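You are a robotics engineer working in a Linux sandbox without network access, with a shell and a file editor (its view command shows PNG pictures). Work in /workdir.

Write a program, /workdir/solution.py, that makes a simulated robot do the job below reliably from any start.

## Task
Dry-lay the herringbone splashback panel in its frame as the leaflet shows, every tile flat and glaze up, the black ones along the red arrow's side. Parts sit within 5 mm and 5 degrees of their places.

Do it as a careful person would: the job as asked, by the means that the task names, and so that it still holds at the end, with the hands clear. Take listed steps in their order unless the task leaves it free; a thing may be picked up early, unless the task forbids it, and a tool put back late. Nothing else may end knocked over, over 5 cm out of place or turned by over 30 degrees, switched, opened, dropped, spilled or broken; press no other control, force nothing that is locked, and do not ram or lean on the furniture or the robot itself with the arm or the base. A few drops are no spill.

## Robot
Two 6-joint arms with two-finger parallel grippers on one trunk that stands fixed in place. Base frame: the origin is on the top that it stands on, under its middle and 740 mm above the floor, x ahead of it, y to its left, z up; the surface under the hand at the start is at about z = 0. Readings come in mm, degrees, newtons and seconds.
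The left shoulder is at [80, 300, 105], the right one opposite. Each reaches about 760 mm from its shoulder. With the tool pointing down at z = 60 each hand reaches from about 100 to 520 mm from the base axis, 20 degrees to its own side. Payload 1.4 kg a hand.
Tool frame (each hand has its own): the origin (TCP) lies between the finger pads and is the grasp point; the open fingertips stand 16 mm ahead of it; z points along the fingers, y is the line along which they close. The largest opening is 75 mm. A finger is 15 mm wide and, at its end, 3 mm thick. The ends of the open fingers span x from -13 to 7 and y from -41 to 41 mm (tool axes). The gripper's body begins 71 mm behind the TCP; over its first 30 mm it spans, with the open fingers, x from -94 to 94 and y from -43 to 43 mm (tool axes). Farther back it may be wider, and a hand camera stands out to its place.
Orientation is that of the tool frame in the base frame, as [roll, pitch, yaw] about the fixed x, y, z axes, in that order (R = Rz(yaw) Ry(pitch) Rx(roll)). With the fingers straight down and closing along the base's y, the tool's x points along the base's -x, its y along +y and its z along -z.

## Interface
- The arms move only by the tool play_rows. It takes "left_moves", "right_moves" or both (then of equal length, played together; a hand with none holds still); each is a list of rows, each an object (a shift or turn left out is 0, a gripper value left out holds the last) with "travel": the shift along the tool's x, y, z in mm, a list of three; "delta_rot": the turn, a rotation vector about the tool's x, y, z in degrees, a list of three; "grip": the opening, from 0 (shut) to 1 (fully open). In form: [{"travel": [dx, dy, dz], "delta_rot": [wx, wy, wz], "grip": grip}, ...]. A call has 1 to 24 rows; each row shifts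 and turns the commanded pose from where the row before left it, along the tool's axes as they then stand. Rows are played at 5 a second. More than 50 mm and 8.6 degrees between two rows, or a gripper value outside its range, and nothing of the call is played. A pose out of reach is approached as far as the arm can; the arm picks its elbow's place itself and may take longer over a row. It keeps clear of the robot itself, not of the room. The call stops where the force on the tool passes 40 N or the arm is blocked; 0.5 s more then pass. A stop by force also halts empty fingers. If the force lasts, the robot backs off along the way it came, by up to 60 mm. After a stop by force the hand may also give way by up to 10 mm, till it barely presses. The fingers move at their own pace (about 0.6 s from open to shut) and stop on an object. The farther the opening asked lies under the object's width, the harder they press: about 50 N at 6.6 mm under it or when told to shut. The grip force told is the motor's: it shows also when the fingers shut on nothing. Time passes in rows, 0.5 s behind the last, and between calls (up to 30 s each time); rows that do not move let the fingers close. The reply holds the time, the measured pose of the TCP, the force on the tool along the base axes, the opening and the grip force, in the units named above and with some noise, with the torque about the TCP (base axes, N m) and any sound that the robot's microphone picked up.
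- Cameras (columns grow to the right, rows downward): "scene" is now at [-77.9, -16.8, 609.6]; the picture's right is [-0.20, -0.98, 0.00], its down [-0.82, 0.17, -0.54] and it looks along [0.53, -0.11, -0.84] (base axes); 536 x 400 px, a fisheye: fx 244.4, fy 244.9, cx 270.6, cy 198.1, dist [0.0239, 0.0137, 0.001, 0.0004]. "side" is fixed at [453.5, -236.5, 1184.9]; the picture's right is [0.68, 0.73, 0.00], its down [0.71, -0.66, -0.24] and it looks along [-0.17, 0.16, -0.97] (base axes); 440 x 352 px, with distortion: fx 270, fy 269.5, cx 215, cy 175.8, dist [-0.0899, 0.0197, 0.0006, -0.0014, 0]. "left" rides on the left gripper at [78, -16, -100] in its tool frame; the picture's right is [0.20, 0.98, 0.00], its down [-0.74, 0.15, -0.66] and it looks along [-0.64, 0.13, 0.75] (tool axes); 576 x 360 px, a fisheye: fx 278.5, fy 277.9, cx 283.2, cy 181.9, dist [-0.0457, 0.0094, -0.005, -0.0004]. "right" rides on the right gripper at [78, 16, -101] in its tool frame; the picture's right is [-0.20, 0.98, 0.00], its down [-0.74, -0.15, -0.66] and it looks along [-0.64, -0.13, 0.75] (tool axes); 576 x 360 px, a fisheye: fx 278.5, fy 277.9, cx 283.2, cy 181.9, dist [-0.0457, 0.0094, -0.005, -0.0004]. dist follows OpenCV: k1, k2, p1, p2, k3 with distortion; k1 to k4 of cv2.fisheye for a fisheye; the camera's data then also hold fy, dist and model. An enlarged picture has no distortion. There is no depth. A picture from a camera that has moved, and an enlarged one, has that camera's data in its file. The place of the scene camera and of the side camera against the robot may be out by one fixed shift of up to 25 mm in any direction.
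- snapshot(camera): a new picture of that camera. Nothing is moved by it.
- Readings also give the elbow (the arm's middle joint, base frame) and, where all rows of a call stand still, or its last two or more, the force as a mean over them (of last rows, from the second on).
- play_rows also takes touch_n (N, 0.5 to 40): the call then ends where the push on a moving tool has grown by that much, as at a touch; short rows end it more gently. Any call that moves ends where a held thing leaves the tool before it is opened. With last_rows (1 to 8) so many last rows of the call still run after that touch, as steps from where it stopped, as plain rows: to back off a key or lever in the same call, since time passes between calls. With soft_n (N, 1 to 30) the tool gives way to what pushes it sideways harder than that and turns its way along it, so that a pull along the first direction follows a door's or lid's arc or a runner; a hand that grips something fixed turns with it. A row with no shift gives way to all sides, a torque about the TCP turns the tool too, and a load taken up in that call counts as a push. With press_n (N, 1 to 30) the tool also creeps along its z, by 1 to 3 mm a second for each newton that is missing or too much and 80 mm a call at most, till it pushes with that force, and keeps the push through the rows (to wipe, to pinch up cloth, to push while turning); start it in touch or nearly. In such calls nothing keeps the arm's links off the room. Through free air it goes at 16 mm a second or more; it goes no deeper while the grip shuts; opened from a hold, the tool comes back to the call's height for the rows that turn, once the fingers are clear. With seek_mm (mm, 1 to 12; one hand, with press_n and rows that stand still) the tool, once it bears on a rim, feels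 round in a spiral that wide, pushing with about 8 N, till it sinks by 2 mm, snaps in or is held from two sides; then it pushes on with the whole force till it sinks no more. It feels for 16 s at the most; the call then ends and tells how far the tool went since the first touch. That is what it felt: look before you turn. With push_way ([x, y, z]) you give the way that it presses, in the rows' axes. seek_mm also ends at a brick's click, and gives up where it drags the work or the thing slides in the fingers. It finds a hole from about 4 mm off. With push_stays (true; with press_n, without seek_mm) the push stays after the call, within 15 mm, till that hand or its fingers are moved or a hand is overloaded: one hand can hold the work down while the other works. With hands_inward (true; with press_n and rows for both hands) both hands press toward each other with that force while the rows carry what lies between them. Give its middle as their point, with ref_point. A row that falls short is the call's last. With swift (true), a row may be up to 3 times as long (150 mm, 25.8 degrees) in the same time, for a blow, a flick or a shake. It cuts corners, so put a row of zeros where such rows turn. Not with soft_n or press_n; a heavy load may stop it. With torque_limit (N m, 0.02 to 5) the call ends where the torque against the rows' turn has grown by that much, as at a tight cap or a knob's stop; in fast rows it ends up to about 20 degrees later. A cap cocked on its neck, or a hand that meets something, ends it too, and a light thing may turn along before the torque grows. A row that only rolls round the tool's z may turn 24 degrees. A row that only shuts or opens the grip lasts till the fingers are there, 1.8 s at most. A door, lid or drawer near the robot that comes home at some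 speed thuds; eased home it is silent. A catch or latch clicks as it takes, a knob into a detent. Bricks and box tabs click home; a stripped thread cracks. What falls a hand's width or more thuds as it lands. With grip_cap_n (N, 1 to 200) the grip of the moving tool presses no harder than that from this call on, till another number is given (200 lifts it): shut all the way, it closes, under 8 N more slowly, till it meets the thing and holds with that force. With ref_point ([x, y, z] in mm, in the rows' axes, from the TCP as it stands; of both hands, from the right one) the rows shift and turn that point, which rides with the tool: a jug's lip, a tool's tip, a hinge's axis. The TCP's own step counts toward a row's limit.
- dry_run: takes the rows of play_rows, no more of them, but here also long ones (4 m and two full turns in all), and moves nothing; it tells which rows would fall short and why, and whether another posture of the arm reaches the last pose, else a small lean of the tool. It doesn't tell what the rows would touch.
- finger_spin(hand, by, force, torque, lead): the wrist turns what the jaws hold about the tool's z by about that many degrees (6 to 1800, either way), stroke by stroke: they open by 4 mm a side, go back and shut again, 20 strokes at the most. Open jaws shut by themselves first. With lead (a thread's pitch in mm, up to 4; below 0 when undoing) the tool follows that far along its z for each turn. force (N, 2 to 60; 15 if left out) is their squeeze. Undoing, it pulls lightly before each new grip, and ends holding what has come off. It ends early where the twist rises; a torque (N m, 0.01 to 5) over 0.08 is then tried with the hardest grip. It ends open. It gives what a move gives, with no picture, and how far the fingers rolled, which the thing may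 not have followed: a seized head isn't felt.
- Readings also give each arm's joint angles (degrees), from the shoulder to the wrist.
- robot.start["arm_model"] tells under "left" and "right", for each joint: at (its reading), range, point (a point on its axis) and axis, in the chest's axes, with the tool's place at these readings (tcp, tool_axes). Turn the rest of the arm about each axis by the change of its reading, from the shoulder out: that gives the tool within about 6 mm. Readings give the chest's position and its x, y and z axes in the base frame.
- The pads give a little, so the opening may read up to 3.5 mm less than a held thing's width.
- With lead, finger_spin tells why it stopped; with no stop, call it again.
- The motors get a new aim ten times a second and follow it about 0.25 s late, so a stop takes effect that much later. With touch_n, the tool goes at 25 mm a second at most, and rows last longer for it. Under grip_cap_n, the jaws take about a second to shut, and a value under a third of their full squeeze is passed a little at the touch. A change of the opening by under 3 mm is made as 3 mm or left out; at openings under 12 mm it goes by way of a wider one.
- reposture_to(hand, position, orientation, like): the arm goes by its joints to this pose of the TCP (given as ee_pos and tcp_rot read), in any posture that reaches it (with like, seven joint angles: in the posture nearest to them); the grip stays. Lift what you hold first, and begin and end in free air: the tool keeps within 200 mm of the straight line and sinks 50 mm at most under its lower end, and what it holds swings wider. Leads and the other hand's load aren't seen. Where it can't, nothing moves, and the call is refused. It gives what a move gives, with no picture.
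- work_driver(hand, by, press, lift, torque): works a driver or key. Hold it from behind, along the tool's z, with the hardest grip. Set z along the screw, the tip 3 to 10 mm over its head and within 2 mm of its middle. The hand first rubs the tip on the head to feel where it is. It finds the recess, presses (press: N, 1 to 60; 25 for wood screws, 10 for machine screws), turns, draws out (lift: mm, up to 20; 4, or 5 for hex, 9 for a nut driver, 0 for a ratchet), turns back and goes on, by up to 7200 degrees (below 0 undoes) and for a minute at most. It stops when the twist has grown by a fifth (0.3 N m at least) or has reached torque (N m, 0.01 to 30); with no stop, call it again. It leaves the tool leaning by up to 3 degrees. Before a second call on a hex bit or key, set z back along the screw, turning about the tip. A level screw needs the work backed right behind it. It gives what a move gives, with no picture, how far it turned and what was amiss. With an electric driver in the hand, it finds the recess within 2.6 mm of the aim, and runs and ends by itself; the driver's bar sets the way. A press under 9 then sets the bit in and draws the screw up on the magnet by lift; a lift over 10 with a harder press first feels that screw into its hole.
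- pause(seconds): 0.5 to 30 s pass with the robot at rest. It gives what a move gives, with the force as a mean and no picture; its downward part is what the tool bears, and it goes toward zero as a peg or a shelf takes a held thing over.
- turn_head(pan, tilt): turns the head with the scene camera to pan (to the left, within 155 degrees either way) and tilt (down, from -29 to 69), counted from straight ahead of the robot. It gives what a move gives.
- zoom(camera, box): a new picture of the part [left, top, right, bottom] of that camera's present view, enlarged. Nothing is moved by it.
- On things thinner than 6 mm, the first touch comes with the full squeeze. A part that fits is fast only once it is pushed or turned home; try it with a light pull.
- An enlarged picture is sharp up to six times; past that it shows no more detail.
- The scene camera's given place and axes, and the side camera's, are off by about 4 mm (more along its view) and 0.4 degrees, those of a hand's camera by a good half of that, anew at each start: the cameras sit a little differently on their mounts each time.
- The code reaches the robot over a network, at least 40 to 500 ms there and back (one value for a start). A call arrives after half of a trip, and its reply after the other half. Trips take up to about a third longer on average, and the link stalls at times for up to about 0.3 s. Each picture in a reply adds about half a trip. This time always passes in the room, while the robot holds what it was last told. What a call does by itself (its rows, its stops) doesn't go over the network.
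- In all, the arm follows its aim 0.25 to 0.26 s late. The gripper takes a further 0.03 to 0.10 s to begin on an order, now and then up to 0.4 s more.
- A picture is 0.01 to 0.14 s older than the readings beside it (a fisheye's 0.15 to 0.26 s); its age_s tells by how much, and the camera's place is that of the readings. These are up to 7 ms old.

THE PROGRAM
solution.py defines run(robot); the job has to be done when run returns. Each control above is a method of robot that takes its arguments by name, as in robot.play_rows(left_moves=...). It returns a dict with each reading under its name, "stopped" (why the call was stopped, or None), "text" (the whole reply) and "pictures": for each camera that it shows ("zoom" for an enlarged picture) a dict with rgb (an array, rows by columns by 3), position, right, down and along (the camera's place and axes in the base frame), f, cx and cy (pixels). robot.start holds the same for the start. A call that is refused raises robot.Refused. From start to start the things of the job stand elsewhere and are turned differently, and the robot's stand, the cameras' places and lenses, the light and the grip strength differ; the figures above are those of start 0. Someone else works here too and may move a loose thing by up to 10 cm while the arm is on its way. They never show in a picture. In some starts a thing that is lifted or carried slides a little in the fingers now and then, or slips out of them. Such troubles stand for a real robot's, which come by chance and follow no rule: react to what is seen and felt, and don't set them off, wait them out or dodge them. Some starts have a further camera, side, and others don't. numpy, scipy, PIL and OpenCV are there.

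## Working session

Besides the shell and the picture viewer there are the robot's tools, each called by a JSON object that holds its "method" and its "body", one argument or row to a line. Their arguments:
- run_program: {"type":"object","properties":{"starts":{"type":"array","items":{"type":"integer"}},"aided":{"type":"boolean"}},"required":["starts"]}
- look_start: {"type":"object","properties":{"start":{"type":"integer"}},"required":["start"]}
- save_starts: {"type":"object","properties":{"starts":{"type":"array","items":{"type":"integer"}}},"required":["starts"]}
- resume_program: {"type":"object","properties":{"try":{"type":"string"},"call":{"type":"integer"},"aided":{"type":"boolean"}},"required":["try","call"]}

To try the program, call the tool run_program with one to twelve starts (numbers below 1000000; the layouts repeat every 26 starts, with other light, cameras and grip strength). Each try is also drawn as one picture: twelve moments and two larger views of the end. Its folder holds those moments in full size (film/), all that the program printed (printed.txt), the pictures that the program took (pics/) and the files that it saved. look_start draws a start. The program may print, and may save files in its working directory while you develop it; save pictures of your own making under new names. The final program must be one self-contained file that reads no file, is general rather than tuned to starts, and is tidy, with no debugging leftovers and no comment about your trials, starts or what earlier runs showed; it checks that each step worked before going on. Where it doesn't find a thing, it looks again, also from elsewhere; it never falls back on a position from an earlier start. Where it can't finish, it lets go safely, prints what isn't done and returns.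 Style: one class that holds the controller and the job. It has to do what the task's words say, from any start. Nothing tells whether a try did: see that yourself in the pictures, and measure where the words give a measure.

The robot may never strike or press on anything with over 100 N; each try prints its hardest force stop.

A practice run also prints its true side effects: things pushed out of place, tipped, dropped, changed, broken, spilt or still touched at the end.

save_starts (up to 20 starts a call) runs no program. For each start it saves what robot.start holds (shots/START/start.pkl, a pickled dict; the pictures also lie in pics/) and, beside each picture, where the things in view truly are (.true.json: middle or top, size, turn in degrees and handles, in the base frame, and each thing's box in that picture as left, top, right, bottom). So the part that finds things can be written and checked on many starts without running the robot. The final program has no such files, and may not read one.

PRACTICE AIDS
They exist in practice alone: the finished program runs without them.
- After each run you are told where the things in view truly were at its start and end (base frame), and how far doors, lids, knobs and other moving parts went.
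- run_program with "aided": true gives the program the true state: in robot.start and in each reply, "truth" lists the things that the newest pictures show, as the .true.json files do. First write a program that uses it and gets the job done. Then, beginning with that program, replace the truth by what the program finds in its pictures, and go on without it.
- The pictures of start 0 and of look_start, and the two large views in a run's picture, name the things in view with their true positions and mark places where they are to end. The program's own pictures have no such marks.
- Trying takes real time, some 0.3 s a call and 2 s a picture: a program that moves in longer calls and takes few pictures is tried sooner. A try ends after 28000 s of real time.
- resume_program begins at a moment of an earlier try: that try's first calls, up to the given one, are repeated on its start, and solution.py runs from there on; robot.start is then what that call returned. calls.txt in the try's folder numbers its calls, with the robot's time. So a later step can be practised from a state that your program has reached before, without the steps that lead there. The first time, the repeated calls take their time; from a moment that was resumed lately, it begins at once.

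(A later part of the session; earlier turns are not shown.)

```bash
cd /workdir && cat src/d_map.py
```

```text
    # ---------------------------------------------------------------- the map of the bench

    @staticmethod
    def footprint(tile, pose=None, margin=0.0):
        length, width, _ = TILE[tile.kind]
        return rectangle(tile.pose if pose is None else pose, length + 2 * margin, width + 2 * margin)

    def frame_footprint(self):
        return rectangle(self.frame.pose, *(2 * (OPENING + BATTEN)))

    def battens(self):
        return [rectangle(self.frame.pose @ shift(*(low + high)[:2] / 2), *(high - low)[:2]) for low, high in self.solids('frame')]

    def feet(self):
        """The outlines of the robot's feet on the bench."""
        return [rectangle(shift(*arm.base[:2]), 70, 195) for arm in self.arms] + [rectangle(shift(*MAST[0]), 90, 90)]

    def obstacles(self, but):
        """The outline and the top of everything that lies on the bench, but for one tile."""
        return [(outline, BATTEN_TOP) for outline in self.battens()] + [(outline, 5.0) for outline in self.feet()] + [
            (self.footprint(tile), self.footprint(tile)[:, 2].max() + TILE[tile.kind][2]) for tile in self.tiles if tile is not but]

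    def aim_head(self, pan, tilt):
        self.take_readings(self.robot.turn_head(pan=pan, tilt=tilt))
        self.scene_pose = self.camera_pose(self.robot.snapshot(camera='scene')['pictures']['scene'])

    def survey(self):
        """Looks the bench over with the scene camera. Each time the arms wait elsewhere; so does the head till the frame is found."""
        if self.frame is None:
            self.head_pose = next(self.head_poses)
        self.aim_head(*self.head_pose)
        swing = next(self.park_swings)
        for arm in self.arms:
            self.park(arm, swing)
        views = [self.scene_view([x, y, 0]) for x in (30, 450) for y in (-480, 0, 480)]
        if self.frame is None:
            self.find_frame(views)
        plan = self.from_above(views, MAP_LOW, MAP_HIGH, 12)
        self.map_bench(plan)
        self.map_tiles(views, plan)

    def look_behind_mast(self):
        """Turns the head to either side, from where its camera sees what the mast hides."""
        for pan in (90, -90):
            self.aim_head(pan, 69)
            view = self.scene_view(MAST[1] * [1, 1, 0])
            plan = self.from_above([view], MAP_LOW, MAP_HIGH, 12)
            self.map_tiles([view], plan)
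            self.bench.bare |= plan.wood > 0.5

    def find_frame(self, views):
        """Finds the frame and its arrow; the frame's known size also sets the scene camera's height and tilt right."""
        plan = self.from_above(views, MAP_LOW, MAP_HIGH, BATTEN_TOP)
        for _, x, y, yaw in self.match(plan, 2 * OPENING, range(0, 180, 5), plan.thing, plan.wood, (-40, -2), (3, 19), 100)[:3]:
            view = self.scene_view([x, y, 0], 100)
            frame = Record(kind='frame', pose=flat(x, y, yaw), spread=spread(20, 0.01, 0.002, 4))
            result = self.fit(view, view.pose, np.diag(spread(0.1, 14, 0.5, 0.01) ** 2), [frame], (14, 10, 7, 4, 2.5, 2))
            correction = result.camera @ inverse(view.pose)
            view.pose, pose = result.camera, result.poses[0]
            near = self.from_above([view], pose[:2, 3] - 230, pose[:2, 3] + 230, BATTEN_TOP)
            ends = [pose, pose @ turn('z', 180)]
            reds = [self.share(near, near.red, end @ shift(OPENING[0] + BATTEN / 2, 0), BATTEN, 40) for end in ends]
            if result.support[0] > 0.4 and max(reds) > 0.04 + 2 * min(reds):
                frame.pose, frame.spread = ends[int(np.argmax(reds))], FIXED
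                self.frame, self.scene_correction = frame, correction @ self.scene_correction
                for other in views:
                    other.pose = correction @ other.pose
                return
        raise RuntimeError('the frame with its red arrow was not found')

    def map_bench(self, plan):
        """Notes where the bench top is, where it is bare, and how far each spot is from the standing leaflet."""
        wood = cv2.morphologyEx(np.uint8(plan.wood > 0.5), cv2.MORPH_OPEN, np.ones((15, 15), np.uint8))
        count, labels, stats, middles = cv2.connectedComponentsWithStats(wood)
        pieces = [i for i in range(1, count) if stats[i, cv2.CC_STAT_AREA] > 1500
                  and np.linalg.norm(MAP_LOW + 2 * middles[i, ::-1] - self.frame.pose[:2, 3]) < 800]
        spots = cv2.findNonZero(np.uint8(np.isin(labels, pieces)))
        top = cv2.fillConvexPoly(np.zeros_like(wood), cv2.convexHull(spots), 1)
        things = cv2.morphologyEx(np.uint8(plan.thing > 0.5), cv2.MORPH_CLOSE, np.ones((3, 3), np.uint8)) & top
        cv2.fillConvexPoly(things, np.int32(self.cells(self.frame_footprint())[::-1]).T, 0)
        outlines = cv2.findContours(things, cv2.RETR_EXTERNAL, cv2.CHAIN_APPROX_SIMPLE)[0]
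        square = np.uint8(self.stencil((84, 84), yaw_of(self.frame.pose), -99, 0) > 0)
        large = cv2.morphologyEx(cv2.drawContours(things, outlines, -1, 1, -1), cv2.MORPH_OPEN, square)
        # The leaflet stands behind the frame; of what it covers in the picture, only its foot is seen in its true place.
        spots = transform(inverse(self.frame.pose), np.pad(MAP_LOW + 2 * np.argwhere(large), ((0, 0), (0, 1))))
        spots = spots[spots[:, 0] > OPENING[0]]
        beside = np.ones_like(large)
        if len(spots):
            foot = spots[spots[:, 0] < spots[:, 0].min() + 40] + [8, 0, 0]
            cells = self.cells(transform(self.frame.pose, np.vstack([foot, foot + [200, 0, 0]])))
            cv2.fillConvexPoly(beside, cv2.convexHull(np.int32(cells[::-1]).T), 0)
        self.bench = Record(top=top > 0, bare=plan.wood > 0.5, leaflet=large > 0,
                            to_leaflet=2 * cv2.distanceTransform(beside, cv2.DIST_L2, 5))

    def map_tiles(self, views, plan, confirmed=()):
        """Drops loose tiles from the map that are gone, and adds those that show up."""
        self.tiles = [tile for tile in self.tiles if tile.pose[2, 3] > 3 or among(tile, confirmed)
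                      or self.share(plan, plan.wood, tile.pose, *np.subtract(TILE[tile.kind][:2], 8)) < 0.55]
        places = []
        for kinds, period in ((('green', 'white'), 180), (('blue',), 90), (('black',), 180)):
            found = self.match(plan, TILE[kinds[0]][:2], range(0, period, 10), plan.thing, plan.wood)
            places += [(score, kind, flat(x, y, yaw)) for score, x, y, yaw in found if score > 0.45 for kind in kinds]
        settled = [self.footprint(tile) for tile in self.tiles if tile.spread is PERCHED] + [self.footprint(tile) for tile in confirmed]
        for score, kind, pose in sorted(places, key=lambda place: -place[0]):
            tile = Record(kind=kind, pose=pose, spread=spread(8, 0.005, 0.005, 6), slot=None)
            core = self.footprint(tile, margin=-7)
            # The small tiles are told by their shape alone, where that is clear: glare may take all of their colour.
            plain = score > {'black': 0.8, 'blue': 0.92}.get(kind, 1)
            if (any(gap(core, outline) < 0 for outline in [self.frame_footprint()] + settled)
                    or any(gap(self.footprint(tile, margin=-10), outline) < -12 for outline in self.feet())
                    or self.bench.to_leaflet[self.cells(pose[:3, 3])] < 8 or not (plain or self.has_colour(plan, kind, pose))
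                    or self.share(plan, plan.seen, pose, *np.add(TILE[kind][:2], 14)) < 0.86):
                continue
            view = max(views, key=lambda view: self.in_sight(view, self.pixels(view, core)).sum()
                       - np.abs(self.pixels(view, pose[:3, 3]) / len(view.rgb) - 0.5).max())
            result = self.fit(view, view.pose, np.diag(spread(0.002, 4, 0.0005, 0.0005) ** 2), [tile], (8, 5, 3, 2))
            if result.support[0] < (0.4 if plain else 0.6) or result.sides[0] < (2 if plain else 3 if kind == 'black' else 4):
                continue
            tile.pose, tile.spread = result.poses[0], LOOSE
            settled.append(self.footprint(tile))
            known = [other for other in self.tiles
                     if other.spread is LOOSE and gap(self.footprint(other), self.footprint(tile, margin=-7)) < 0]
            same = next((other for other in known if other.kind in (kind, 'green' if kind == 'white' else kind)), None)
            self.tiles = [other for other in self.tiles if other is same or not among(other, known)]
            if same is None:
                self.tiles.append(tile)
            elif self.misplacement(same, tile.pose) > 7:
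                same.pose = min(self.alike_poses(kind, tile.pose), key=lambda alike: abs(wrapped(yaw_of(alike) - yaw_of(same.pose))))

    @staticmethod
    def alike_poses(kind, pose):
        """The poses in which a tile looks the same."""
        return [pose @ turn('z', yaw) for yaw in range(0, 360, 90 if kind == 'blue' else 180)]

    def misplacement(self, tile, pose):
        """How far the tile's worst corner is from lying at this pose, seen from above."""
        return min(np.linalg.norm((self.footprint(tile) - self.footprint(tile, alike))[:, :2], axis=1).max()
                   for alike in self.alike_poses(tile.kind, pose))

    def loose_tiles(self, kind):
        return [tile for tile in self.tiles if tile.kind == kind and tile.slot is None]

    def forget(self, tile):
        self.tiles = [other for other in self.tiles if other is not tile]
        if tile.slot is not None:
            tile.slot.tile, tile.slot = None, None

    def lose(self, arm, tile):
        """Takes a tile off the map; this arm is to look for it."""
        self.forget(tile)
        arm.lost = tile

    @staticmethod
    def stray(kind, pose):
        """A tile that is not on the map, but may lie about here."""
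        return Record(kind=kind, pose=pose, spread=LOOSE, slot=None)

    def without_things(self, cells, but=None):
        """These cells of the map, less those that the frame, the tiles and the robot take up."""
        cells = np.uint8(cells)
        for outline in [self.frame_footprint()] + [outline for outline, _ in self.obstacles(but)]:
            cv2.fillConvexPoly(cells, np.int32(self.cells(outline)[::-1]).T, 0)
        return cells

    def resting(self, tile, pose):
        """The pose in which a tile comes to rest at this place, on whatever lies there."""
        level = flat(*pose[:2, 3], yaw_of(pose))
        length, width, _ = TILE[tile.kind]
        spots = np.array(list(itertools.product(np.linspace(-1, 1, 21) * (length / 2 - 2), np.linspace(-1, 1, 11) * (width / 2 - 2), [1])))
        points, heights = transform(level, spots)[:, :2], np.zeros(len(spots))
        for outline, top in self.obstacles(tile) + [(self.frame_footprint(), BOARD)]:
            if gap(outline, self.footprint(tile, level)) < 0:
                over = [cv2.pointPolygonTest(np.float32(outline[:, :2]), point, False) > 0 for point in points]
                heights = np.maximum(heights, top * np.array(over))
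        along, across, z = linprog([0, 0, 1], -spots, -heights, bounds=(None, None)).x
        return level @ shift(0, 0, z) @ turn('y', -math.degrees(math.atan(along))) @ turn('x', math.degrees(math.atan(across)))

    def search(self, kind):
        """Looks for such a tile behind the mast, then with the hands: where the bench is unclear, where one fell, and in the frame."""
        if not self.loose_tiles(kind):
            self.look_behind_mast()
        visits = np.zeros(self.bench.top.shape, int)
        cells = MAP_LOW + 2 * np.indices(visits.shape).transpose(1, 2, 0)
        while not self.loose_tiles(kind):
            unclear = self.without_things(self.bench.top & ~self.bench.bare & ~self.bench.leaflet)
            unclear = cv2.GaussianBlur(np.float32(cv2.erode(unclear, np.ones((7, 7)))), (0, 0), 12)
            cell = np.unravel_index(np.argmax((unclear > 0.06) * (3 + unclear / 2 - visits)), visits.shape)
            if unclear[cell] <= 0.06 or visits[cell] >= 3:
                break
            stations = self.stations(cells[cell], 100)[visits[cell]:]
            visits += np.linalg.norm(cells - cells[cell], axis=-1) < 70
            if stations:
                self.attempt('search', lambda: self.look_from(*stations[0]))
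        halves = [self.stray(kind, self.frame.pose @ shift(0, side * OPENING[1] / 2)) for side in (1, -1)]
        for tile in self.fallen[::-1] + halves:
            if tile.kind == kind and not self.loose_tiles(kind):
                arm = min(self.arms, key=lambda arm: math.dist(arm.base[:2], tile.pose[:2, 3]))
                arm.lost = self.stray(kind, tile.pose)
                self.find_lost(arm)

    # ---------------------------------------------------------------- looking with a hand

    def take_turn(self, arm):
        """Clears the way for this arm and, the first time, gets to know it."""
        self.park(self.arms[1 - arm.index])
        self.rise(arm)
        if not arm.calibrated:
            self.calibrate(arm)

    def calibrate(self, arm):
        """Measures the camera against the fingertips, and the arm's error against the things on the bench."""
        marks = [tile.pose[:3, 3] for tile in self.tiles] + list(self.frame_footprint()) * 2
        stations = [self.about_base(arm, swing, radius, 85) for swing in range(-100, 101, 20) for radius in (240, 320, 400)]
        stations = sorted((tool for tool in stations if self.within_reach(arm, tool, 2)), key=lambda tool: -sum(
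            math.exp(-(np.linalg.norm(mark[:2] - tool[:2, 3]) / 130) ** 2) for mark in marks))
        earlier, looks = None, 0
        for number, tool in enumerate(stations[:9]):
            self.travel(arm, tool, FULL_OPENING)
            if arm.lens is arm.mount:
                place = self.find_fingertips(arm)
                if place is not None and earlier is not None and np.linalg.norm(place - earlier) < 0.8:
                    arm.lens = make_pose(arm.mount[:3, :3], place)
                earlier = place
            if arm.lens is not arm.mount or number > 5:
                looks += self.look(arm).trusted
            if looks >= 2:
                break
        arm.calibrated = True

    def look_from(self, arm, tool):
        self.take_turn(arm)
        self.travel(arm, tool, FULL_OPENING)
        return self.look(arm, explore=230)

    def viewpoints(self, arm, point, height):
        """Poses at this height from which the hand's camera sees a point of the bench past the fingers."""
        outward = math.degrees(math.atan2(point[1] - arm.base[1], point[0] - arm.base[0]))
        tools = [flat(*point[:2], yaw, height) @ shift(x - 4 * lean, y) @ turn('y', 180 - lean) for lean in (0, 20, 35)
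                 for yaw in (yaw_of(arm.reading), outward) for x, y in ((60, 0), (30, 80), (30, -80), (-50, 0))]
        return [tool for tool in tools if self.within_reach(arm, tool, 8) and self.past_mast(arm, tool) < -3]

    def stations(self, point, height):
        """The viewpoints of both arms, as (arm, pose), those of the nearer arm first."""
        arms = sorted(self.arms, key=lambda arm: math.dist(arm.base[:2], point[:2]))
        return [(arm, tool) for arm in arms for tool in self.viewpoints(arm, point, height)]

    def lock(self, arm, view, things):
        """Fits a hand's picture to the map; where much of the map disagrees, also as if the arm's error had been misjudged."""
        to_pose = self.error_map(arm, arm.reading)
        resting = np.array([thing is not arm.held for thing in things])

        def fit(doubt, *settings):
            result = self.fit(view, view.tool, to_pose @ doubt @ to_pose.T, things, *settings)
            strayed = np.array([math.dist(pose[:2, 3], thing.pose[:2, 3]) for thing, pose in zip(things, result.poses)])
            result.scores = resting * result.agreeing / (1 + (strayed / 11) ** 4)
            result.score, result.doubt = result.scores.sum(), doubt
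            result.trusted = result.score > max(24, 0.45 * result.points[resting].sum())
            result.doubtful = not result.trusted and result.points[resting].sum() > 60
            return result

        best = first = fit(arm.doubt)
        if first.score < 0.7 * first.points[resting].sum() or not arm.calibrated:
            for start in self.starts(view, things):
                other = fit(arm.doubt + ARM_DOUBT / 2, (10, 7, 4, 2.5, 1.5, 1.2), start)
                witnesses = other.scores > np.maximum(0.6 * other.points, 15)
                if other.trusted and other.score > max(best.score, 1.15 * first.score + 10) and witnesses[0] + witnesses.sum() > 1:
                    best = other
        arm.doubt = best.doubt
        return best

    def starts(self, view, things):
        """Changes of the tool's estimate that would make a mapped thing meet a like thing in the picture."""
        middle = view.tool[:2, 3]
        plan = self.from_above([view], middle - 260, middle + 260, 14)
        starts = []
        for thing in sorted(things, key=lambda thing: (thing is not self.frame) * math.dist(thing.pose[:2, 3], middle)):
            yaws = yaw_of(thing.pose) + np.arange(-6, 7, 3)
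            if thing is self.frame:
                places = self.match(plan, 2 * OPENING, yaws, plan.thing, plan.wood, (-20, -2), (3, 19))
            elif thing.spread is LOOSE and len(starts) < 4:
                places = [place for place in self.match(plan, TILE[thing.kind][:2], yaws, plan.thing, plan.wood) if place[0] > 0.4]
            else:
                continue
            starts += [change_between(view.tool, thing.pose @ inverse(flat(x, y, yaw)) @ view.tool)
                       for _, x, y, yaw in places if math.dist(thing.pose[:2, 3], (x, y)) < 55][:1]
        return starts

    def look(self, arm, focus=None, explore=0):
        """Takes a picture with the hand and brings the arm's error and the poses of the things in it up to date.

        The result tells whether the picture could be trusted, which tiles were clear in it, and how much of the focus's outline agrees.
        """
        view = self.hand_view(arm)
        if arm.held is not None:
            arm.held.pose = view.tool @ arm.grasp
        things = [self.frame] + [tile for tile in self.tiles if np.linalg.norm(tile.pose[:2, 3] - view.tool[:2, 3]) < 230]
        result = self.lock(arm, view, things)
        result.view, result.focus, result.focus_support, result.focus_hidden, result.clear = view, 0.0, 0.0, False, []
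        if result.trusted:
            self.learn_error(arm, result.change, result.covariance)
            view.pose = result.camera
        confirmed = []
        for index, (thing, pose, support, pinned) in enumerate(zip(things, result.poses, result.support, result.pinned)):
            if thing is arm.held:
                self.update_hold(arm, arm.lens @ inverse(result.camera) @ pose, support)
            elif result.trusted and thing is not self.frame:
                if thing.kind == 'black' and thing.spread is LAID:
                    pose = self.drawn_back(pose, thing.pose, 1)
                plain = thing.kind != 'black' and support * pinned * result.shown[index] > 0.45
                credible = thing is focus or plain or not self.leaves_place(thing, pose)
                if credible and support > 0.4 and pinned > 0.2:
                    thing.pose = pose
                if credible and min(support, 1.5 * pinned) > 0.7:
                    result.clear.append(thing)
                if thing.spread is LOOSE and support > 0.6 and result.sides[index] > 2:
                    confirmed.append(thing)
            if thing is focus:
                result.focus_hidden = result.points[index] < 30
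                if result.trusted or thing is arm.held:
                    result.focus, result.focus_support, result.focus_doubt = min(support, 1.5 * pinned), support, result.doubts[index]
        if explore:
            if arm.held is not None:
                self.cover(view, transform(arm.held.pose, CUBE * np.add(TILE[arm.held.kind], 4) / 2 + 7 * UP))
            self.explore(view, explore, confirmed)
        return result

    @staticmethod
    def drawn_back(pose, earlier, part):
        """Takes back this part of a shift along the length: the ends of a black tile in the frame are hard to make out."""
        return pose @ shift(part * (inverse(pose) @ earlier)[0, 3], 0)

    def leaves_place(self, tile, pose):
        """Whether this pose takes a laid tile well away from its place, which only a clear sight of it may do."""
        return (tile.spread is LAID and math.dist(pose[:2, 3], (self.frame.pose @ tile.slot.aim)[:2, 3]) > 3
                and self.misplacement(tile, pose) > 1.5)

    def update_hold(self, arm, hold, support):
        """Takes over how the tile is seen to sit in the fingers; a larger change only where no other edges are near it."""
        outline = self.footprint(arm.held)
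        if support > 0.35 and size_of(change_between(arm.grasp, hold)) < 3:
            arm.hold = hold
        elif support > 0.5 and all(top < outline[:, 2].min() - 5 or gap(outline, other) > 6 for other, top in self.obstacles(arm.held)):
            arm.hold = arm.grasp = hold
        arm.held.pose = self.true_pose(arm) @ arm.hold

    def explore(self, view, reach, confirmed):
        """Maps what a hand's picture shows within this reach of the fingers."""
        middle = view.pose[:2, 3] + 0.6 * view.pose[2, 3] * view.pose[:2, 2]
        low = np.clip(2 * np.floor((middle - reach) / 2), MAP_LOW, MAP_HIGH - 2 * reach)
        plan = self.from_above([view], low, low + 2 * reach, 12)
        self.map_tiles([view], plan, confirmed)
        row, column = self.cells(low)
        patch = np.s_[row:row + reach, column:column + reach]
        self.bench.bare[patch] = np.where(plan.seen, plan.wood > 0.5, self.bench.bare[patch])

    def fallen_in(self, view, tile):
        """The pose near its last known one at which this picture shows a lost tile, lying on whatever it fell on; or None."""
        eye, height, size = view.pose[:3, 3], TILE[tile.kind][2], np.multiply(GLAZE[tile.kind][:2], 2)

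        def in_picture(pose):
            return cv2.convexHull(np.float32(self.pixels(view, transform(pose, (CUBE + UP) * TILE[tile.kind] / 2))))

        guesses, fits = [], []
        for z in (14, 30):
            plan = self.from_above([view], tile.pose[:2, 3] - 160, tile.pose[:2, 3] + 160, z)
            inside = plan.black if tile.kind == 'black' else plan.thing * (1 - plan.edge)
            for _, x, y, yaw in self.match(plan, size, range(0, 180, 6), inside, plan.edge, (-99, -5), (-2, 2), 12)[:14]:
                pose = flat(x, y, yaw)
                for _ in range(3):
                    top = self.resting(tile, pose)[2, 3] + height
                    pose = flat(*(eye + ([x, y, z] - eye) * (top - eye[2]) / (z - eye[2]))[:2], yaw)
                guesses.append(pose)
        for pose in [tile.pose] + guesses:
            guess = Record(kind=tile.kind, pose=self.resting(tile, pose), spread=spread(6, 3, 4, 5))
            plan = self.from_above([view], pose[:2, 3] - 60, pose[:2, 3] + 60, guess.pose[2, 3] + height)
            if self.share(plan, getattr(plan, tile.kind), pose, *(size - 8)) < 0.3:
                continue
            result = self.fit(view, view.pose, np.diag(FIXED ** 2), [guess], (10, 7, 4, 2.5, 1.5))
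            outline = in_picture(result.poses[0])
            known = any(cv2.intersectConvexConvex(outline, in_picture(other.pose))[0] > 0.55 * cv2.contourArea(outline)
                        for other in self.tiles if other.kind == tile.kind)
            # A gap in the panel looks much like a white tile, but has an open side.
            closed = result.pinned[0] > 0.62 and result.sides[0] == 4 if tile.kind == 'white' else result.pinned[0] > 0.45
            borne = abs(result.poses[0][2, 3] - self.resting(tile, result.poses[0])[2, 3]) < 6 and tilt_of(result.poses[0]) < 35
            if closed and borne and not known and result.shown[0] > 0.55 and result.support[0] > 0.65:
                fits.append((result.support[0] * result.shown[0], result.poses[0]))
        return max(fits, key=lambda entry: entry[0])[1] if fits else None
```

```bash
cd /workdir && cat src/e_plan.py; cat dev.py; cat t52.py | head -40; ls runs/041_start63 | tr '\n' ' ' | cut -c1-1500
```

```text
    # ---------------------------------------------------------------- planning

    @staticmethod
    def fingertips_at(pose, lean, roll=0):
        """The tool pose that puts the lowest point of the fingertips at this pose's origin."""
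        corner = TIP_HALF_LENGTH * np.clip(lean * math.cos(math.radians(roll)) / 10, -1, 1)
        return pose @ turn('y', 180 - lean) @ turn('z', roll) @ shift(-corner, 0, -TIP_AHEAD)

    def grip(self, kind, lean):
        """The tool's pose in the axes of the tile that it grips: a shallow grip, so that the fingers clear the neighbours."""
        return self.fingertips_at(shift(0, 0, TILE[kind][2] - GRIP_DEPTH[kind] - abs(lean) / 40), lean)

    def strain(self, arm, tool, lean, opening):
        """The cost of working at this pose, infinite where the arm cannot come down to it."""
        if not (self.within_reach(arm, tool, 1, opening) and self.within_reach(arm, self.raised(arm, tool, HOVER), 0, opening)):
            return math.inf
        posture = self.posture(arm, tool)
        _, _, elbow, _, tilt, roll = np.abs(np.degrees(posture.angles))
        cramped = max(0, 8 - self.room_to_body(arm, self.reading_for(arm, tool), posture.chain, opening))
        return (abs(lean) * (1 if lean > 0 else 1.5) + 0.9 * max(0, 58 - elbow) + 0.3 * max(0, roll - 95) + 0.1 * tilt + 3 * cramped
                + 15 * ramp(self.past_mast(arm, tool), -3, 5))

    def reluctance(self, pose, key):
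        """The cost of trying again at a place where a step has failed, the more so with the same arm and lean."""
        return sum(50 + 50 * (key == failed) for place, failed in self.setbacks if math.dist(place[:2, 3], pose[:2, 3]) < 15)

    def ways(self, kind, poses, keys=None):
        """For each arm and lean that can serve a tile at one of these (cost, pose): the least cost and its pose."""
        ways = {}
        for key in keys or itertools.product((0, 1), LEANS):
            arm, lean = self.arms[key[0]], key[1]
            for extra, pose in poses:
                if math.dist(pose[:2, 3], arm.base[:2]) < 660:
                    cost = extra + self.strain(arm, pose @ self.grip(kind, lean), lean, TILE[kind][1] + 12) + self.reluctance(pose, key)
                    if cost < ways.get(key, (math.inf,))[0]:
                        ways[key] = cost, pose
        return ways

    def finger_room(self, tile, pose):
        """The free width beside a tile at this pose, on its left and on its right, where the fingertips come down."""
        _, width, height = TILE[tile.kind]
        rooms = []
        for side in (1, -1):
            tip = transform(pose, [0, side * width / 2, height - GRIP_DEPTH[tile.kind] - 1.5])
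            near = [outline for outline, top in self.obstacles(tile)
                    if top > tip[2] and np.linalg.norm(outline[:, :2] - tip[:2], axis=1).min() < 200]
            rooms.append(next((room for room in (17, 14, 11, 9, 7.5) if all(
                gap(rectangle(pose @ shift(1, side * (width + room) / 2), 28, room), outline) > 0 for outline in near)), 0))
        return rooms

    def ways_to_take(self, tile, pose=None):
        poses = [(min(self.finger_room(tile, alike)), alike) for alike in self.alike_poses(tile.kind, tile.pose if pose is None else pose)]
        return self.ways(tile.kind, [(4 * max(0, 14 - room), alike) for room, alike in poses if room])

    def ways_to_lay(self, slot):
        poses = self.alike_poses(slot.kind, self.frame.pose @ slot.aim)
        ways = self.ways(slot.kind, [(2 * self.release_height(None, slot.kind, pose, self.grip(slot.kind, 0)), pose) for pose in poses])
        # At a strong lean the camera only grazes the panel.
        return {key: (cost + 10 * max(0, key[1] - 20) - self.reluctance(pose, None), pose) for key, (cost, pose) in ways.items()}

    def release_height(self, tile, kind, pose, tool_in_tile):
        """How far above this pose a tile has to be let go so that the opening fingers stay above what is beside it."""
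        height = 0.0
        for side in (1, -1):
            corners = [[x, side * (TILE[kind][1] + TIP_THICKNESS) / 2, TIP_AHEAD] for x in (-TIP_HALF_LENGTH, TIP_HALF_LENGTH)]
            tips = transform(pose @ tool_in_tile, corners)
            swept = rectangle(flat(*tips.mean(0)[:2], yaw_of(pose)) @ shift(0, 2.5 * side), 28, 8)
            height = max([height] + [top + 0.9 - tips[:, 2].min() for outline, top in self.obstacles(tile) if gap(swept, outline) < 0])
        return height

    def free_spots(self, tile):
        """Poses at which this tile could lie on the bare bench with room for the fingers."""
        free = self.without_things(self.bench.bare & self.bench.top, tile)
        room = 2 * cv2.distanceTransform(cv2.medianBlur(free, 7), cv2.DIST_L2, 5)
        length, width, _ = TILE[tile.kind]
        spine = np.linspace(-1, 1, 5)[:, None] * [(length - width) / 2, 0, 0]
        middles = MAP_LOW + 24 * np.argwhere(room[::12, ::12] > width / 2 + 17)
        poses = (flat(x, y, yaw) for x, y in middles for yaw in range(0, 90 if tile.kind == 'blue' else 180, 30))
        return [pose for pose in poses if room[self.cells(transform(pose, spine))].min() > width / 2 + 17
                and room[self.cells(self.footprint(tile, pose))].min() > 12]

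    def plan_relay(self, tile, takes, lays, target):
        """The best spot to put a tile down so that it can be taken again in a way that reaches its place."""
        givers = sorted(takes, key=lambda key: takes[key][0])
        givers = [key for key in givers if sum(other[0] == key[0] for other in givers[:givers.index(key)]) < 2]

        def detour(pose):
            reach = [min(math.dist(pose[:2, 3], self.arms[index].base[:2]) for index, _ in keys) for keys in (lays, givers)]
            return 0.03 * (math.dist(pose[:2, 3], tile.pose[:2, 3]) + math.dist(pose[:2, 3], target[:2, 3])) \
                + sum(0.25 * max(0, radius - 400) + 0.25 * max(0, 220 - radius) for radius in reach)

        plans = []
        for spot in sorted(self.free_spots(tile), key=detour)[:400]:
            poses = [(0, pose) for pose in self.alike_poses(tile.kind, spot)]
            puts = self.ways(tile.kind, poses, givers)
            if puts and self.misplacement(tile, spot) > 25:
                onward = min([cost + lays[key][0] for key, (cost, _) in self.ways(tile.kind, poses, list(lays)).items()] or [300])
                plans += [(takes[key][0] + cost + onward + detour(spot), key, pose) for key, (cost, pose) in puts.items()]
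            if sum(plan[0] < 300 for plan in plans) > 12:
                break
        return min(plans, key=lambda plan: plan[0], default=None)

    def plan_touch(self, tile, point, way, normal=None):
        """How to draw the shut fingers along a way from a point of a tile (all in its axes): cost, arm, tool pose; or None.

        Only upright fingers take a tile along by pressing on it. Behind the side with a given normal they may also lean,
        and with the hand turned on its side they reach farthest.
        """
        manners = [(0, 0, aside) for aside in (0, 45, -45, 90, -90)]
        if normal is not None:
            manners += [(lean, roll, aside) for lean in (12, 24, 34, 42, 48, 54) for roll in (0, 90, -90) for aside in (0, 20, -20)]
        outlines = [outline for outline, top in self.obstacles(tile) if top > tile.pose[2, 3] + 2]
        size, plans = np.array(TILE[tile.kind]), []
        for arm, (lean, roll, aside) in itertools.product(self.arms, manners):
            x, y, _ = point - transform(inverse(tile.pose), arm.base)
            tip = flat(*point[:2], math.degrees(math.atan2(y, x)) + aside, size[2] - 5.5 if lean > 45 else point[2])
            tool = self.fingertips_at(tip, lean, roll)
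            if normal is not None:
                low = transform(tool, SHUT_FINGERS)
                low = low[low[:, 2] < size[2] + 1]
                facing = low[(np.abs(np.cross(normal, low)[:, 2]) < np.abs(np.cross(normal, UP)) @ size / 2 + 5)]
                back = shift(*way / (way @ normal) * (4 + ((point - facing) @ normal).max(initial=0)))
                tool, low = back @ tool, cv2.convexHull(np.float32(transform(tile.pose @ back, low)[:, :2]))[:, 0]
            cost = self.strain(arm, tile.pose @ tool, lean, 0)
            if (cost < min([plan[0] for plan in plans] + [math.inf]) and self.within_reach(arm, tile.pose @ shift(*way) @ tool, 0, 0)
                    and (normal is None or all(gap(low, outline) > 2.5 for outline in outlines))):
                plans.append((cost, arm, tool))
        return plans[-1] if plans else None

    @staticmethod
    def pushed(tile, point, way):
        """Where a tile ends up if this point of it is moved along this way (both in its axes)."""
        pose, gyration = np.eye(4), math.hypot(*TILE[tile.kind][:2]) / 2.3
        for _ in range(8):
            lever = np.cross(UP, pose[:3, :3] @ point)
            angle = lever @ way / 8 / (gyration ** 2 + lever @ lever)
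            pose = moved(pose, np.r_[way / 8 - angle * lever, angle * UP])
        return tile.pose @ pose

    def shortfall(self, pose):
        """How far a tile lies beyond the circle within which a hand can grip it however it is turned."""
        return min(math.dist(pose[:2, 3], arm.base[:2]) for arm in self.arms) - 485

    def slides(self, tile, point, direction):
        """Where a tile gets to if it is pushed on and on at this point: length of the way, pose, number of tiles met."""
        outlines = [(outline, min(6.0, gap(self.footprint(tile), outline)) - 1) for outline, top in self.obstacles(tile)
                    if top > tile.pose[2, 3] + 2]
        to_leaflet = min(16, self.bench.to_leaflet[self.cells(self.footprint(tile))].min() - 3)
        for length in (20, 40, 60, 80, 100):
            goal = self.pushed(tile, point, length * direction)
            outline = self.footprint(tile, goal)
            met = [other for other, least in outlines if gap(outline, other) < least]
            if (self.bench.to_leaflet[self.cells(outline)].min() < to_leaflet or any(np.ptp(other, axis=0).max() > 120 for other in met)
                    or not self.bench.top[self.cells(self.footprint(tile, goal, 15))].all()):
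                return
            yield length, goal, len(met)

    def plan_drag(self, tile):
        """How to shift a tile that no hand can grip where it lies: to where one can, or else nearer."""
        length, width, height = TILE[tile.kind]
        touches = [(height * UP, angle, None) for angle in range(0, 360, 30)]
        for angle, part, slant in itertools.product((0, 90, 180, 270), (0, 0.55, -0.55), (0, 15, -15, 30, -30)):
            point = turn('z', angle)[:3, :3] @ [-1, part, 1] * [length / 2, width / 2, 2.5]
            touches.append((point, angle + slant, -turn('z', angle)[:3, 0]))
        plans, now = [], self.shortfall(tile.pose)
        for point, angle, normal in touches:
            direction, touch, bumps, before = turn('z', angle)[:3, 0], None, 0, 150 + max(now, 0)
            for distance, goal, met in self.slides(tile, point, direction):
                left = self.shortfall(goal)
                if left > max(now, -20) or (touch := touch or self.plan_touch(tile, point, 50 * direction, normal)) is None:
                    break
                takes = [cost for cost, _ in self.ways_to_take(tile, goal).values()]
                cost, bumps = min(takes + [150 + max(left, 0)]), bumps + met
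                # A tile tends to stop short, so the pose one step back counts too.
                if takes or now > 0 and left < now - 12:
                    key = touch[1].index, angle, normal is None
                    effort = (0.4 * touch[0] + 0.4 * abs(wrapped(angle, 90)) + 0.1 * distance + 15 * bumps + 15 * (normal is None)
                              + self.reluctance(tile.pose, key))
                    plans.append(Record(cost=150 + (cost + before) / 2 + effort, action='drag', tile=tile, key=key, tool=touch[2],
                                        way=distance * direction, goal=goal, pressing=normal is None))
                before = cost
        return min(plans, key=lambda plan: plan.cost, default=None)

    def plan(self, slot):
        """The next thing to do for a place in the frame: lay a tile there, or first bring one within reach."""
        lays = self.ways_to_lay(slot)
        if not lays:
            raise RuntimeError('the place is out of reach')
        target = self.frame.pose @ slot.aim
        tiles = self.loose_tiles(slot.kind)
        tiles = [tile for tile in tiles if tile.pose[2, 3] > 3] or tiles
        takes = [self.ways_to_take(tile) for tile in tiles]
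        plans = [Record(cost=ways[key][0] + lays[key][0] + 0.02 * math.dist(tile.pose[:2, 3], target[:2, 3]),
                        action='lay', tile=tile, key=key, start=ways[key][1], goal=lays[key][1])
                 for tile, ways in zip(tiles, takes) for key in ways if key in lays]
        easiest = [min([cost for cost, _ in ways.values()] + [999]) for ways in takes]
        for least, tile, ways in sorted(zip(easiest, tiles, takes), key=lambda entry: entry[0]):
            if any(plan.cost < (100 if plan.action == 'lay' else 300) for plan in plans):
                break
            if ways and (relay := self.plan_relay(tile, ways, lays, target)) is not None:
                cost, key, goal = relay
                plans.append(Record(cost=cost + 60, action='relay', tile=tile, key=key, start=ways[key][1], goal=goal))
            if least > 110 and (drag := self.plan_drag(tile)) is not None:
                plans.append(drag)
        return min(plans, key=lambda plan: plan.cost, default=None)


# ======================================================================= development wrapper
import pickle, traceback, time, os, collections
np.set_printoptions(precision=1, suppress=True, linewidth=200)
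LOG = open('log.txt', 'w')
FITS = open('fits.pkl', 'wb')
MOVES = open('moves.txt', 'w')
RESUME = None


class Proxy:
    def __init__(self, robot):
        self.r, self.n, self.time, self.truth, self.last = robot, 0, 0, [], None
        self.start, self.Refused = robot.start, robot.Refused

    def __getattr__(self, name):
        def call(**kw):
            self.n += 1
            reply = getattr(self.r, name)(**kw)
            self.time = reply.get('time', self.time)
            if reply.get('truth'):
                self.truth = reply['truth']
            if name == 'play_rows':
                self.last = reply
                a = 'left' if 'left_moves' in kw else 'right'
                rows = kw[a + '_moves']
                print(self.n, a[0], len(rows), np.sum([r['travel'] for r in rows], 0), np.sum([r['delta_rot'] for r in rows], 0), 'pos', reply[a + '_ee_pos'], reply[a + '_tcp_rot'],
                      'q', reply[a + '_joint angles'], 'F', reply[a + '_force'], 'w', reply[a + '_width'], file=MOVES, flush=True)
                odd = [k for k in reply if 'reach' in k or 'sound' in k or 'heard' in k]
                if reply['stopped'] or odd:
                    log('   !!', self.n, reply['stopped'], [(k[:24], str(reply[k])[:90]) for k in odd])
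            return reply
        return call


def log(*a):
    print(*a, file=LOG, flush=True)


def overlay(view, res, k=1):
    im = np.ascontiguousarray(np.clip(view.rgb[:, :, ::-1], 0, 255).astype('u1'))
    e = res.edges
    for u, f, a, m, n, sc in zip(e.pixels, e.found, e.agrees, e.miss, e.normal, e.scale):
        p = u + m * sc * n
        cv2.circle(im, tuple(int(x) for x in np.clip(p, -999, 9999) * 16), 17, (0, 255, 0) if a else (0, 0, 255) if f else (255, 0, 255), -1, cv2.LINE_AA, 4)
    return im


def P(pose):
    r = np.degrees(Rotation.from_matrix(pose[:3, :3] @ turn('z', -yaw_of(pose))[:3, :3]).as_rotvec())
    return f'({pose[0,3]:.1f},{pose[1,3]:.1f},{pose[2,3]:.1f}|{yaw_of(pose):.1f}' + (f' t{tilt_of(pose):.1f})' if 0.3 < tilt_of(pose) < 90 else ')')


def C(c):
    return f'[{c[0]:.1f} {c[1]:.1f} {c[2]:.1f}|{np.degrees(c[3]):.1f} {np.degrees(c[4]):.1f} {np.degrees(c[5]):.1f}]'


class Dev(Tiler):
    depth = 0

    troubles = []

    def attempt(self, label, step):
        try:
            step()
        except Exception as trouble:
            self.troubles.append(str(trouble)[:46])
            log('TROUBLE', self.robot.n, label, trouble)
            if not isinstance(trouble, RuntimeError):
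                log('CRASH', traceback.format_exc())
            return False
        return True

    def true_of(self, tile):
        best = None
        for t in self.robot.truth:
            if tile.kind in t['name']:
                d = math.dist(t['centre'][:2], tile.pose[:2, 3])
                if d < 45 and (best is None or d < best[0]):
                    best = d, t
        if best is None:
            return ''
        t = best[1]
        c = transform(tile.pose, [0, 0, TILE[tile.kind][2] / 2])
        return f" est-true {c - np.array(t['centre'])} {wrapped(yaw_of(tile.pose) - t['yaw'], 90):.1f}"

    def look(self, arm, focus=None, *a, **k):
        before = None if focus is None else (self.true_pose(arm) @ arm.hold if focus is arm.held else focus.pose)
        before_doubt = arm.doubt
        r = super().look(arm, focus, *a, **k)
        n = self.robot.n
        cv2.imwrite(f'L{n:04d}.jpg', overlay(r.view, r), [1, 85])
        s = f'{"  " * self.depth}look {n} {arm.name[0]} tr={int(r.trusted)}{"W" if r.doubt is not before_doubt else ""} d{C(r.change)} sd{np.sqrt(np.diag(r.covariance))[:3]} n={r.edges.agrees.sum()}/{len(r.edges.agrees)}'
        if focus is not None:
            s += f' foc={r.focus:.2f} {P(focus.pose)} moved{C(change_between(before, focus.pose))}' + self.true_of(focus)
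            if focus.slot is not None:
                s += ' off' + C(change_between(self.frame.pose @ focus.slot.place, min(self.alike_poses(focus.kind, focus.pose), key=lambda p: abs(wrapped(yaw_of(p) - yaw_of(self.frame.pose @ focus.slot.place))))))
        log(s)
        return r

    def fit(self, view, pivot, covariance, things, *a, **k):
        light = Record(**{key: v for key, v in vars(view).items() if key not in ('rgb', 'covered')}, covered=np.packbits(view.covered))
        r = super().fit(view, pivot, covariance, things, *a, **k)
        if hasattr(view, 'tool') and len(things) > 1:
            pickle.dump((self.robot.n, light, covariance, [Record(kind=t.kind, pose=t.pose, spread=t.spread, held=any(t is arm.held for arm in self.arms)) for t in things], a, r.camera, r.poses, self.robot.truth), FITS)
            FITS.flush()
        return r

    def lock(self, arm, view, things):
        self.things = things
        return super().lock(arm, view, things)

    def settle(self, arm, goal, *a, **k):
        n = self.robot.n
        ok = super().settle(arm, goal, *a, **k)
        log(f'{"  " * self.depth}settle {n}+{self.robot.n - n} ok={int(ok)} miss{C(change_between(self.true_pose(arm), goal))} lead{change_between(arm.reading, arm.command)[:3]}')
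        return ok

    def route(self, arm, start, goal, opening, *a):
        poses = super().route(arm, start, goal, opening, *a)
        ROUTES.append((self.robot.n, arm.index, arm.error, start, goal, opening, poses))
        return poses

    def set_opening(self, arm, opening):
        super().set_opening(arm, opening)
        log(f'{"  " * self.depth}opening {opening:.1f} -> {arm.width}', P(self.true_pose(arm) @ arm.hold) if arm.held is not None else '')

    def work_on(self, slot):
        robot, self.robot = self.robot, None
        pickle.dump((dict(vars(self), park_swings=None, head_poses=None), robot.start), open(f'S{robot.n:04d}.pkl', 'wb')) if SAVE else None
        self.robot = robot
        log(f'=== {self.robot.n} t={self.robot.time:.0f} {slot.name}')
        return super().work_on(slot)

    def check_panel(self):
        robot, self.robot = self.robot, None
        pickle.dump((dict(vars(self), park_swings=None, head_poses=None), robot.start), open(f'S{robot.n:04d}.pkl', 'wb'))
        self.robot = robot
        log(f'=== {self.robot.n} t={self.robot.time:.0f} CHECK')
        super().check_panel()
        log('offs', *[f'{np.linalg.norm((inverse(self.frame.pose @ s.place) @ s.tile.pose)[:2, 3]):.1f}' for s in self.slots if s.tile])

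    def look_from(self, arm, tool):
        r = super().look_from(arm, tool)
        log('  ' * self.depth + 'sup', *[f'{t.kind[:3]}{min(a, 1.5 * b):.2f}' for t, a, b in zip(self.things, r.support, r.pinned)])
        return r


def traced(name, describe=None):
    def method(self, *a, **k):
        def d(x):
            if isinstance(x, np.ndarray):
                return P(x) if x.shape == (4, 4) else str(x)
            return getattr(x, 'name', None) or (x.kind + P(x.pose) if hasattr(x, 'kind') else str(x)[:9])
        log('  ' * self.depth + f'{name} {self.robot.n}', *map(d, a))
        self.depth += 1
        try:
            r = getattr(Tiler, name)(self, *a, **k)
        finally:
            self.depth -= 1
        if describe:
            log('  ' * self.depth + '->', describe(self, r))
        return r
    setattr(Dev, name, method)


for name in ('pick', 'put_down', 'drag', 'lay', 'calibrate', 'correct', 'nudge'):
    if hasattr(Tiler, name):
        traced(name)
traced('inspect', lambda s, r: sum(map(s.is_done, s.slots)))
traced('find_lost', lambda s, r: ' '.join(t.kind[:3] + P(t.pose) for t in s.tiles[-2:]))
traced('clears_mast', lambda s, r: r)
traced('look_behind_mast', lambda s, r: len(s.tiles))
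traced('fallen_in', lambda s, r: None if r is None else P(r))
for name in ('survey', 'search'):
    traced(name, lambda s, r: f'frame {P(s.frame.pose)} {len(s.tiles)} ' + ' '.join(t.kind[:3] + P(t.pose) for t in s.tiles if t.slot is None))
SAVE = True
ROUTES = []


def job(t):
    t.run()


def run(robot):
    proxy = Proxy(robot)
    t0 = time.time()
    try:
        if RESUME:
            state, proxy.start = pickle.load(open('/workdir/runs/' + RESUME, 'rb'))
            proxy.n = int(RESUME[-8:-4])
            t = Dev.__new__(Dev)
            vars(t).update(state)
            t.robot = proxy
            for arm in t.arms:
                vars(arm).setdefault('lost', None)
                vars(arm).setdefault('backdrop', 0.0)
                if arm.lost is not None: arm.lost.spread = LOOSE
            vars(t).setdefault('fallen', []); vars(t).setdefault('head_pose', (0, 69))
            t.park_swings = itertools.cycle((105, 35, 68)); t.head_poses = itertools.cycle(HEAD_POSES)
            for slot in t.slots:
                slot.steps = 0
            for tile in t.tiles:
                tile.spread = next((s for s in (LOOSE, LAID, HELD, ASKEW, PERCHED) if s.shape == tile.spread.shape and np.allclose(s, tile.spread)), tile.spread)
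            job(t)
        else:
            t = Dev(proxy)
            t.run()
    except Exception:
        traceback.print_exc()
        log(traceback.format_exc())
    print('calls', proxy.n, 'time', proxy.time, 'real', round(time.time() - t0), 'done', sum(map(t.is_done, t.slots)), dict(collections.Counter(t.troubles).most_common(4)))
    pickle.dump(ROUTES, open('routes.pkl', 'wb'))
    log('END', [(x['name'], x['centre'], x['yaw']) for x in proxy.truth])
    log('frame', t.frame and P(t.frame.pose))
import core,pickle,sys
from core import *
np.set_printoptions(precision=0,suppress=True,linewidth=200)
core.INWARD_SWING=999
def load(f):
    state,start=pickle.load(open('runs/'+f,'rb'))
    t=Tiler.__new__(Tiler);vars(t).update(state);t.robot=Record(start=start)
    for tile in t.tiles: tile.spread=next((s for s in (LOOSE,LAID,HELD,ASKEW,PERCHED) if s.shape==tile.spread.shape and np.allclose(s,tile.spread)),tile.spread)
    t.setbacks=[]
    return t
if __name__=='__main__':
    t=load('034_start50/S0528.pkl')
    arm=t.arms[0]
    tile=Record(kind='white',pose=flat(-136.8,34.7,147.7),spread=LOOSE,slot=None);t.tiles.append(tile)
    print({k:round(v[0]) for k,v in t.ways_to_take(tile).items()})
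    for z in (66,110):
      for lean in (0,30):
        for facing in (0,45,-45,90,-90):
            print(z,lean,facing,[round(min(min(t.clearances(arm,t.about_base(arm,s,r,z,facing,lean),75)) for s in range(-125,-79,5))) for r in range(130,290,15)])
L0018.jpg L0020.jpg L0022.jpg L0030.jpg L0033.jpg L0037.jpg L0042.jpg L0046.jpg L0050.jpg L0059.jpg L0061.jpg L0063.jpg L0067.jpg L0074.jpg L0079.jpg L0084.jpg L0091.jpg L0095.jpg L0101.jpg L0105.jpg L0110.jpg L0114.jpg L0118.jpg L0157.jpg L0159.jpg L0163.jpg L0166.jpg L0171.jpg L0175.jpg L0186.jpg L0190.jpg L0192.jpg L0196.jpg L0201.jpg L0205.jpg L0212.jpg L0216.jpg L0220.jpg L0222.jpg L0226.jpg L0230.jpg L0234.jpg L0247.jpg L0258.jpg L0263.jpg L0269.jpg L0275.jpg L0279.jpg L0283.jpg L0287.jpg L0291.jpg L0301.jpg L0310.jpg L0312.jpg L0322.jpg L0326.jpg L0330.jpg L0336.jpg L0339.jpg L0341.jpg L0345.jpg L0348.jpg L0353.jpg L0354.jpg L0356.jpg L0358.jpg L0362.jpg L0365.jpg L0369.jpg L0375.jpg L0381.jpg L0383.jpg L0387.jpg L0395.jpg L0397.jpg L0402.jpg L0405.jpg L0410.jpg L0412.jpg L0414.jpg L0416.jpg L0418.jpg L0420.jpg L0424.jpg L0428.jpg L0433.jpg L0438.jpg L0442.jpg L0444.jpg L0458.jpg L0468.jpg L0477.jpg L0487.jpg L0501.jpg L0508.jpg L0518.jpg L0532.jpg L0542.jpg L0556.jpg L0566.jpg L0575.jpg L0585.jpg L0599.jpg L0609.jpg L0623.jpg L0633.jpg L0647.jpg L0657.jpg L0671.jpg L0681.jpg L0690.jpg L0700.jpg L0715.jpg L0717.jpg L0731.jpg L0741.jpg L0755.jpg L0765.jpg L0779.jpg L0789.jpg L0803.jpg S0000.pkl S0050.pkl S0086.pkl S0118.pkl S0190.pkl S0218.pkl S0277.pkl S0310.pkl S0339.pkl S0351.pkl S0381.pkl S0391.pkl S0408.pkl S0442.pkl S0464.pkl S0483.pkl S0514.pkl S0538.pkl S0562.pkl S0581.pkl S0605.pkl S0629.pkl S0653.pkl S0677.pkl S0696.pkl S0711.pkl S0737.pkl S0761.pkl S0785.pkl 
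```

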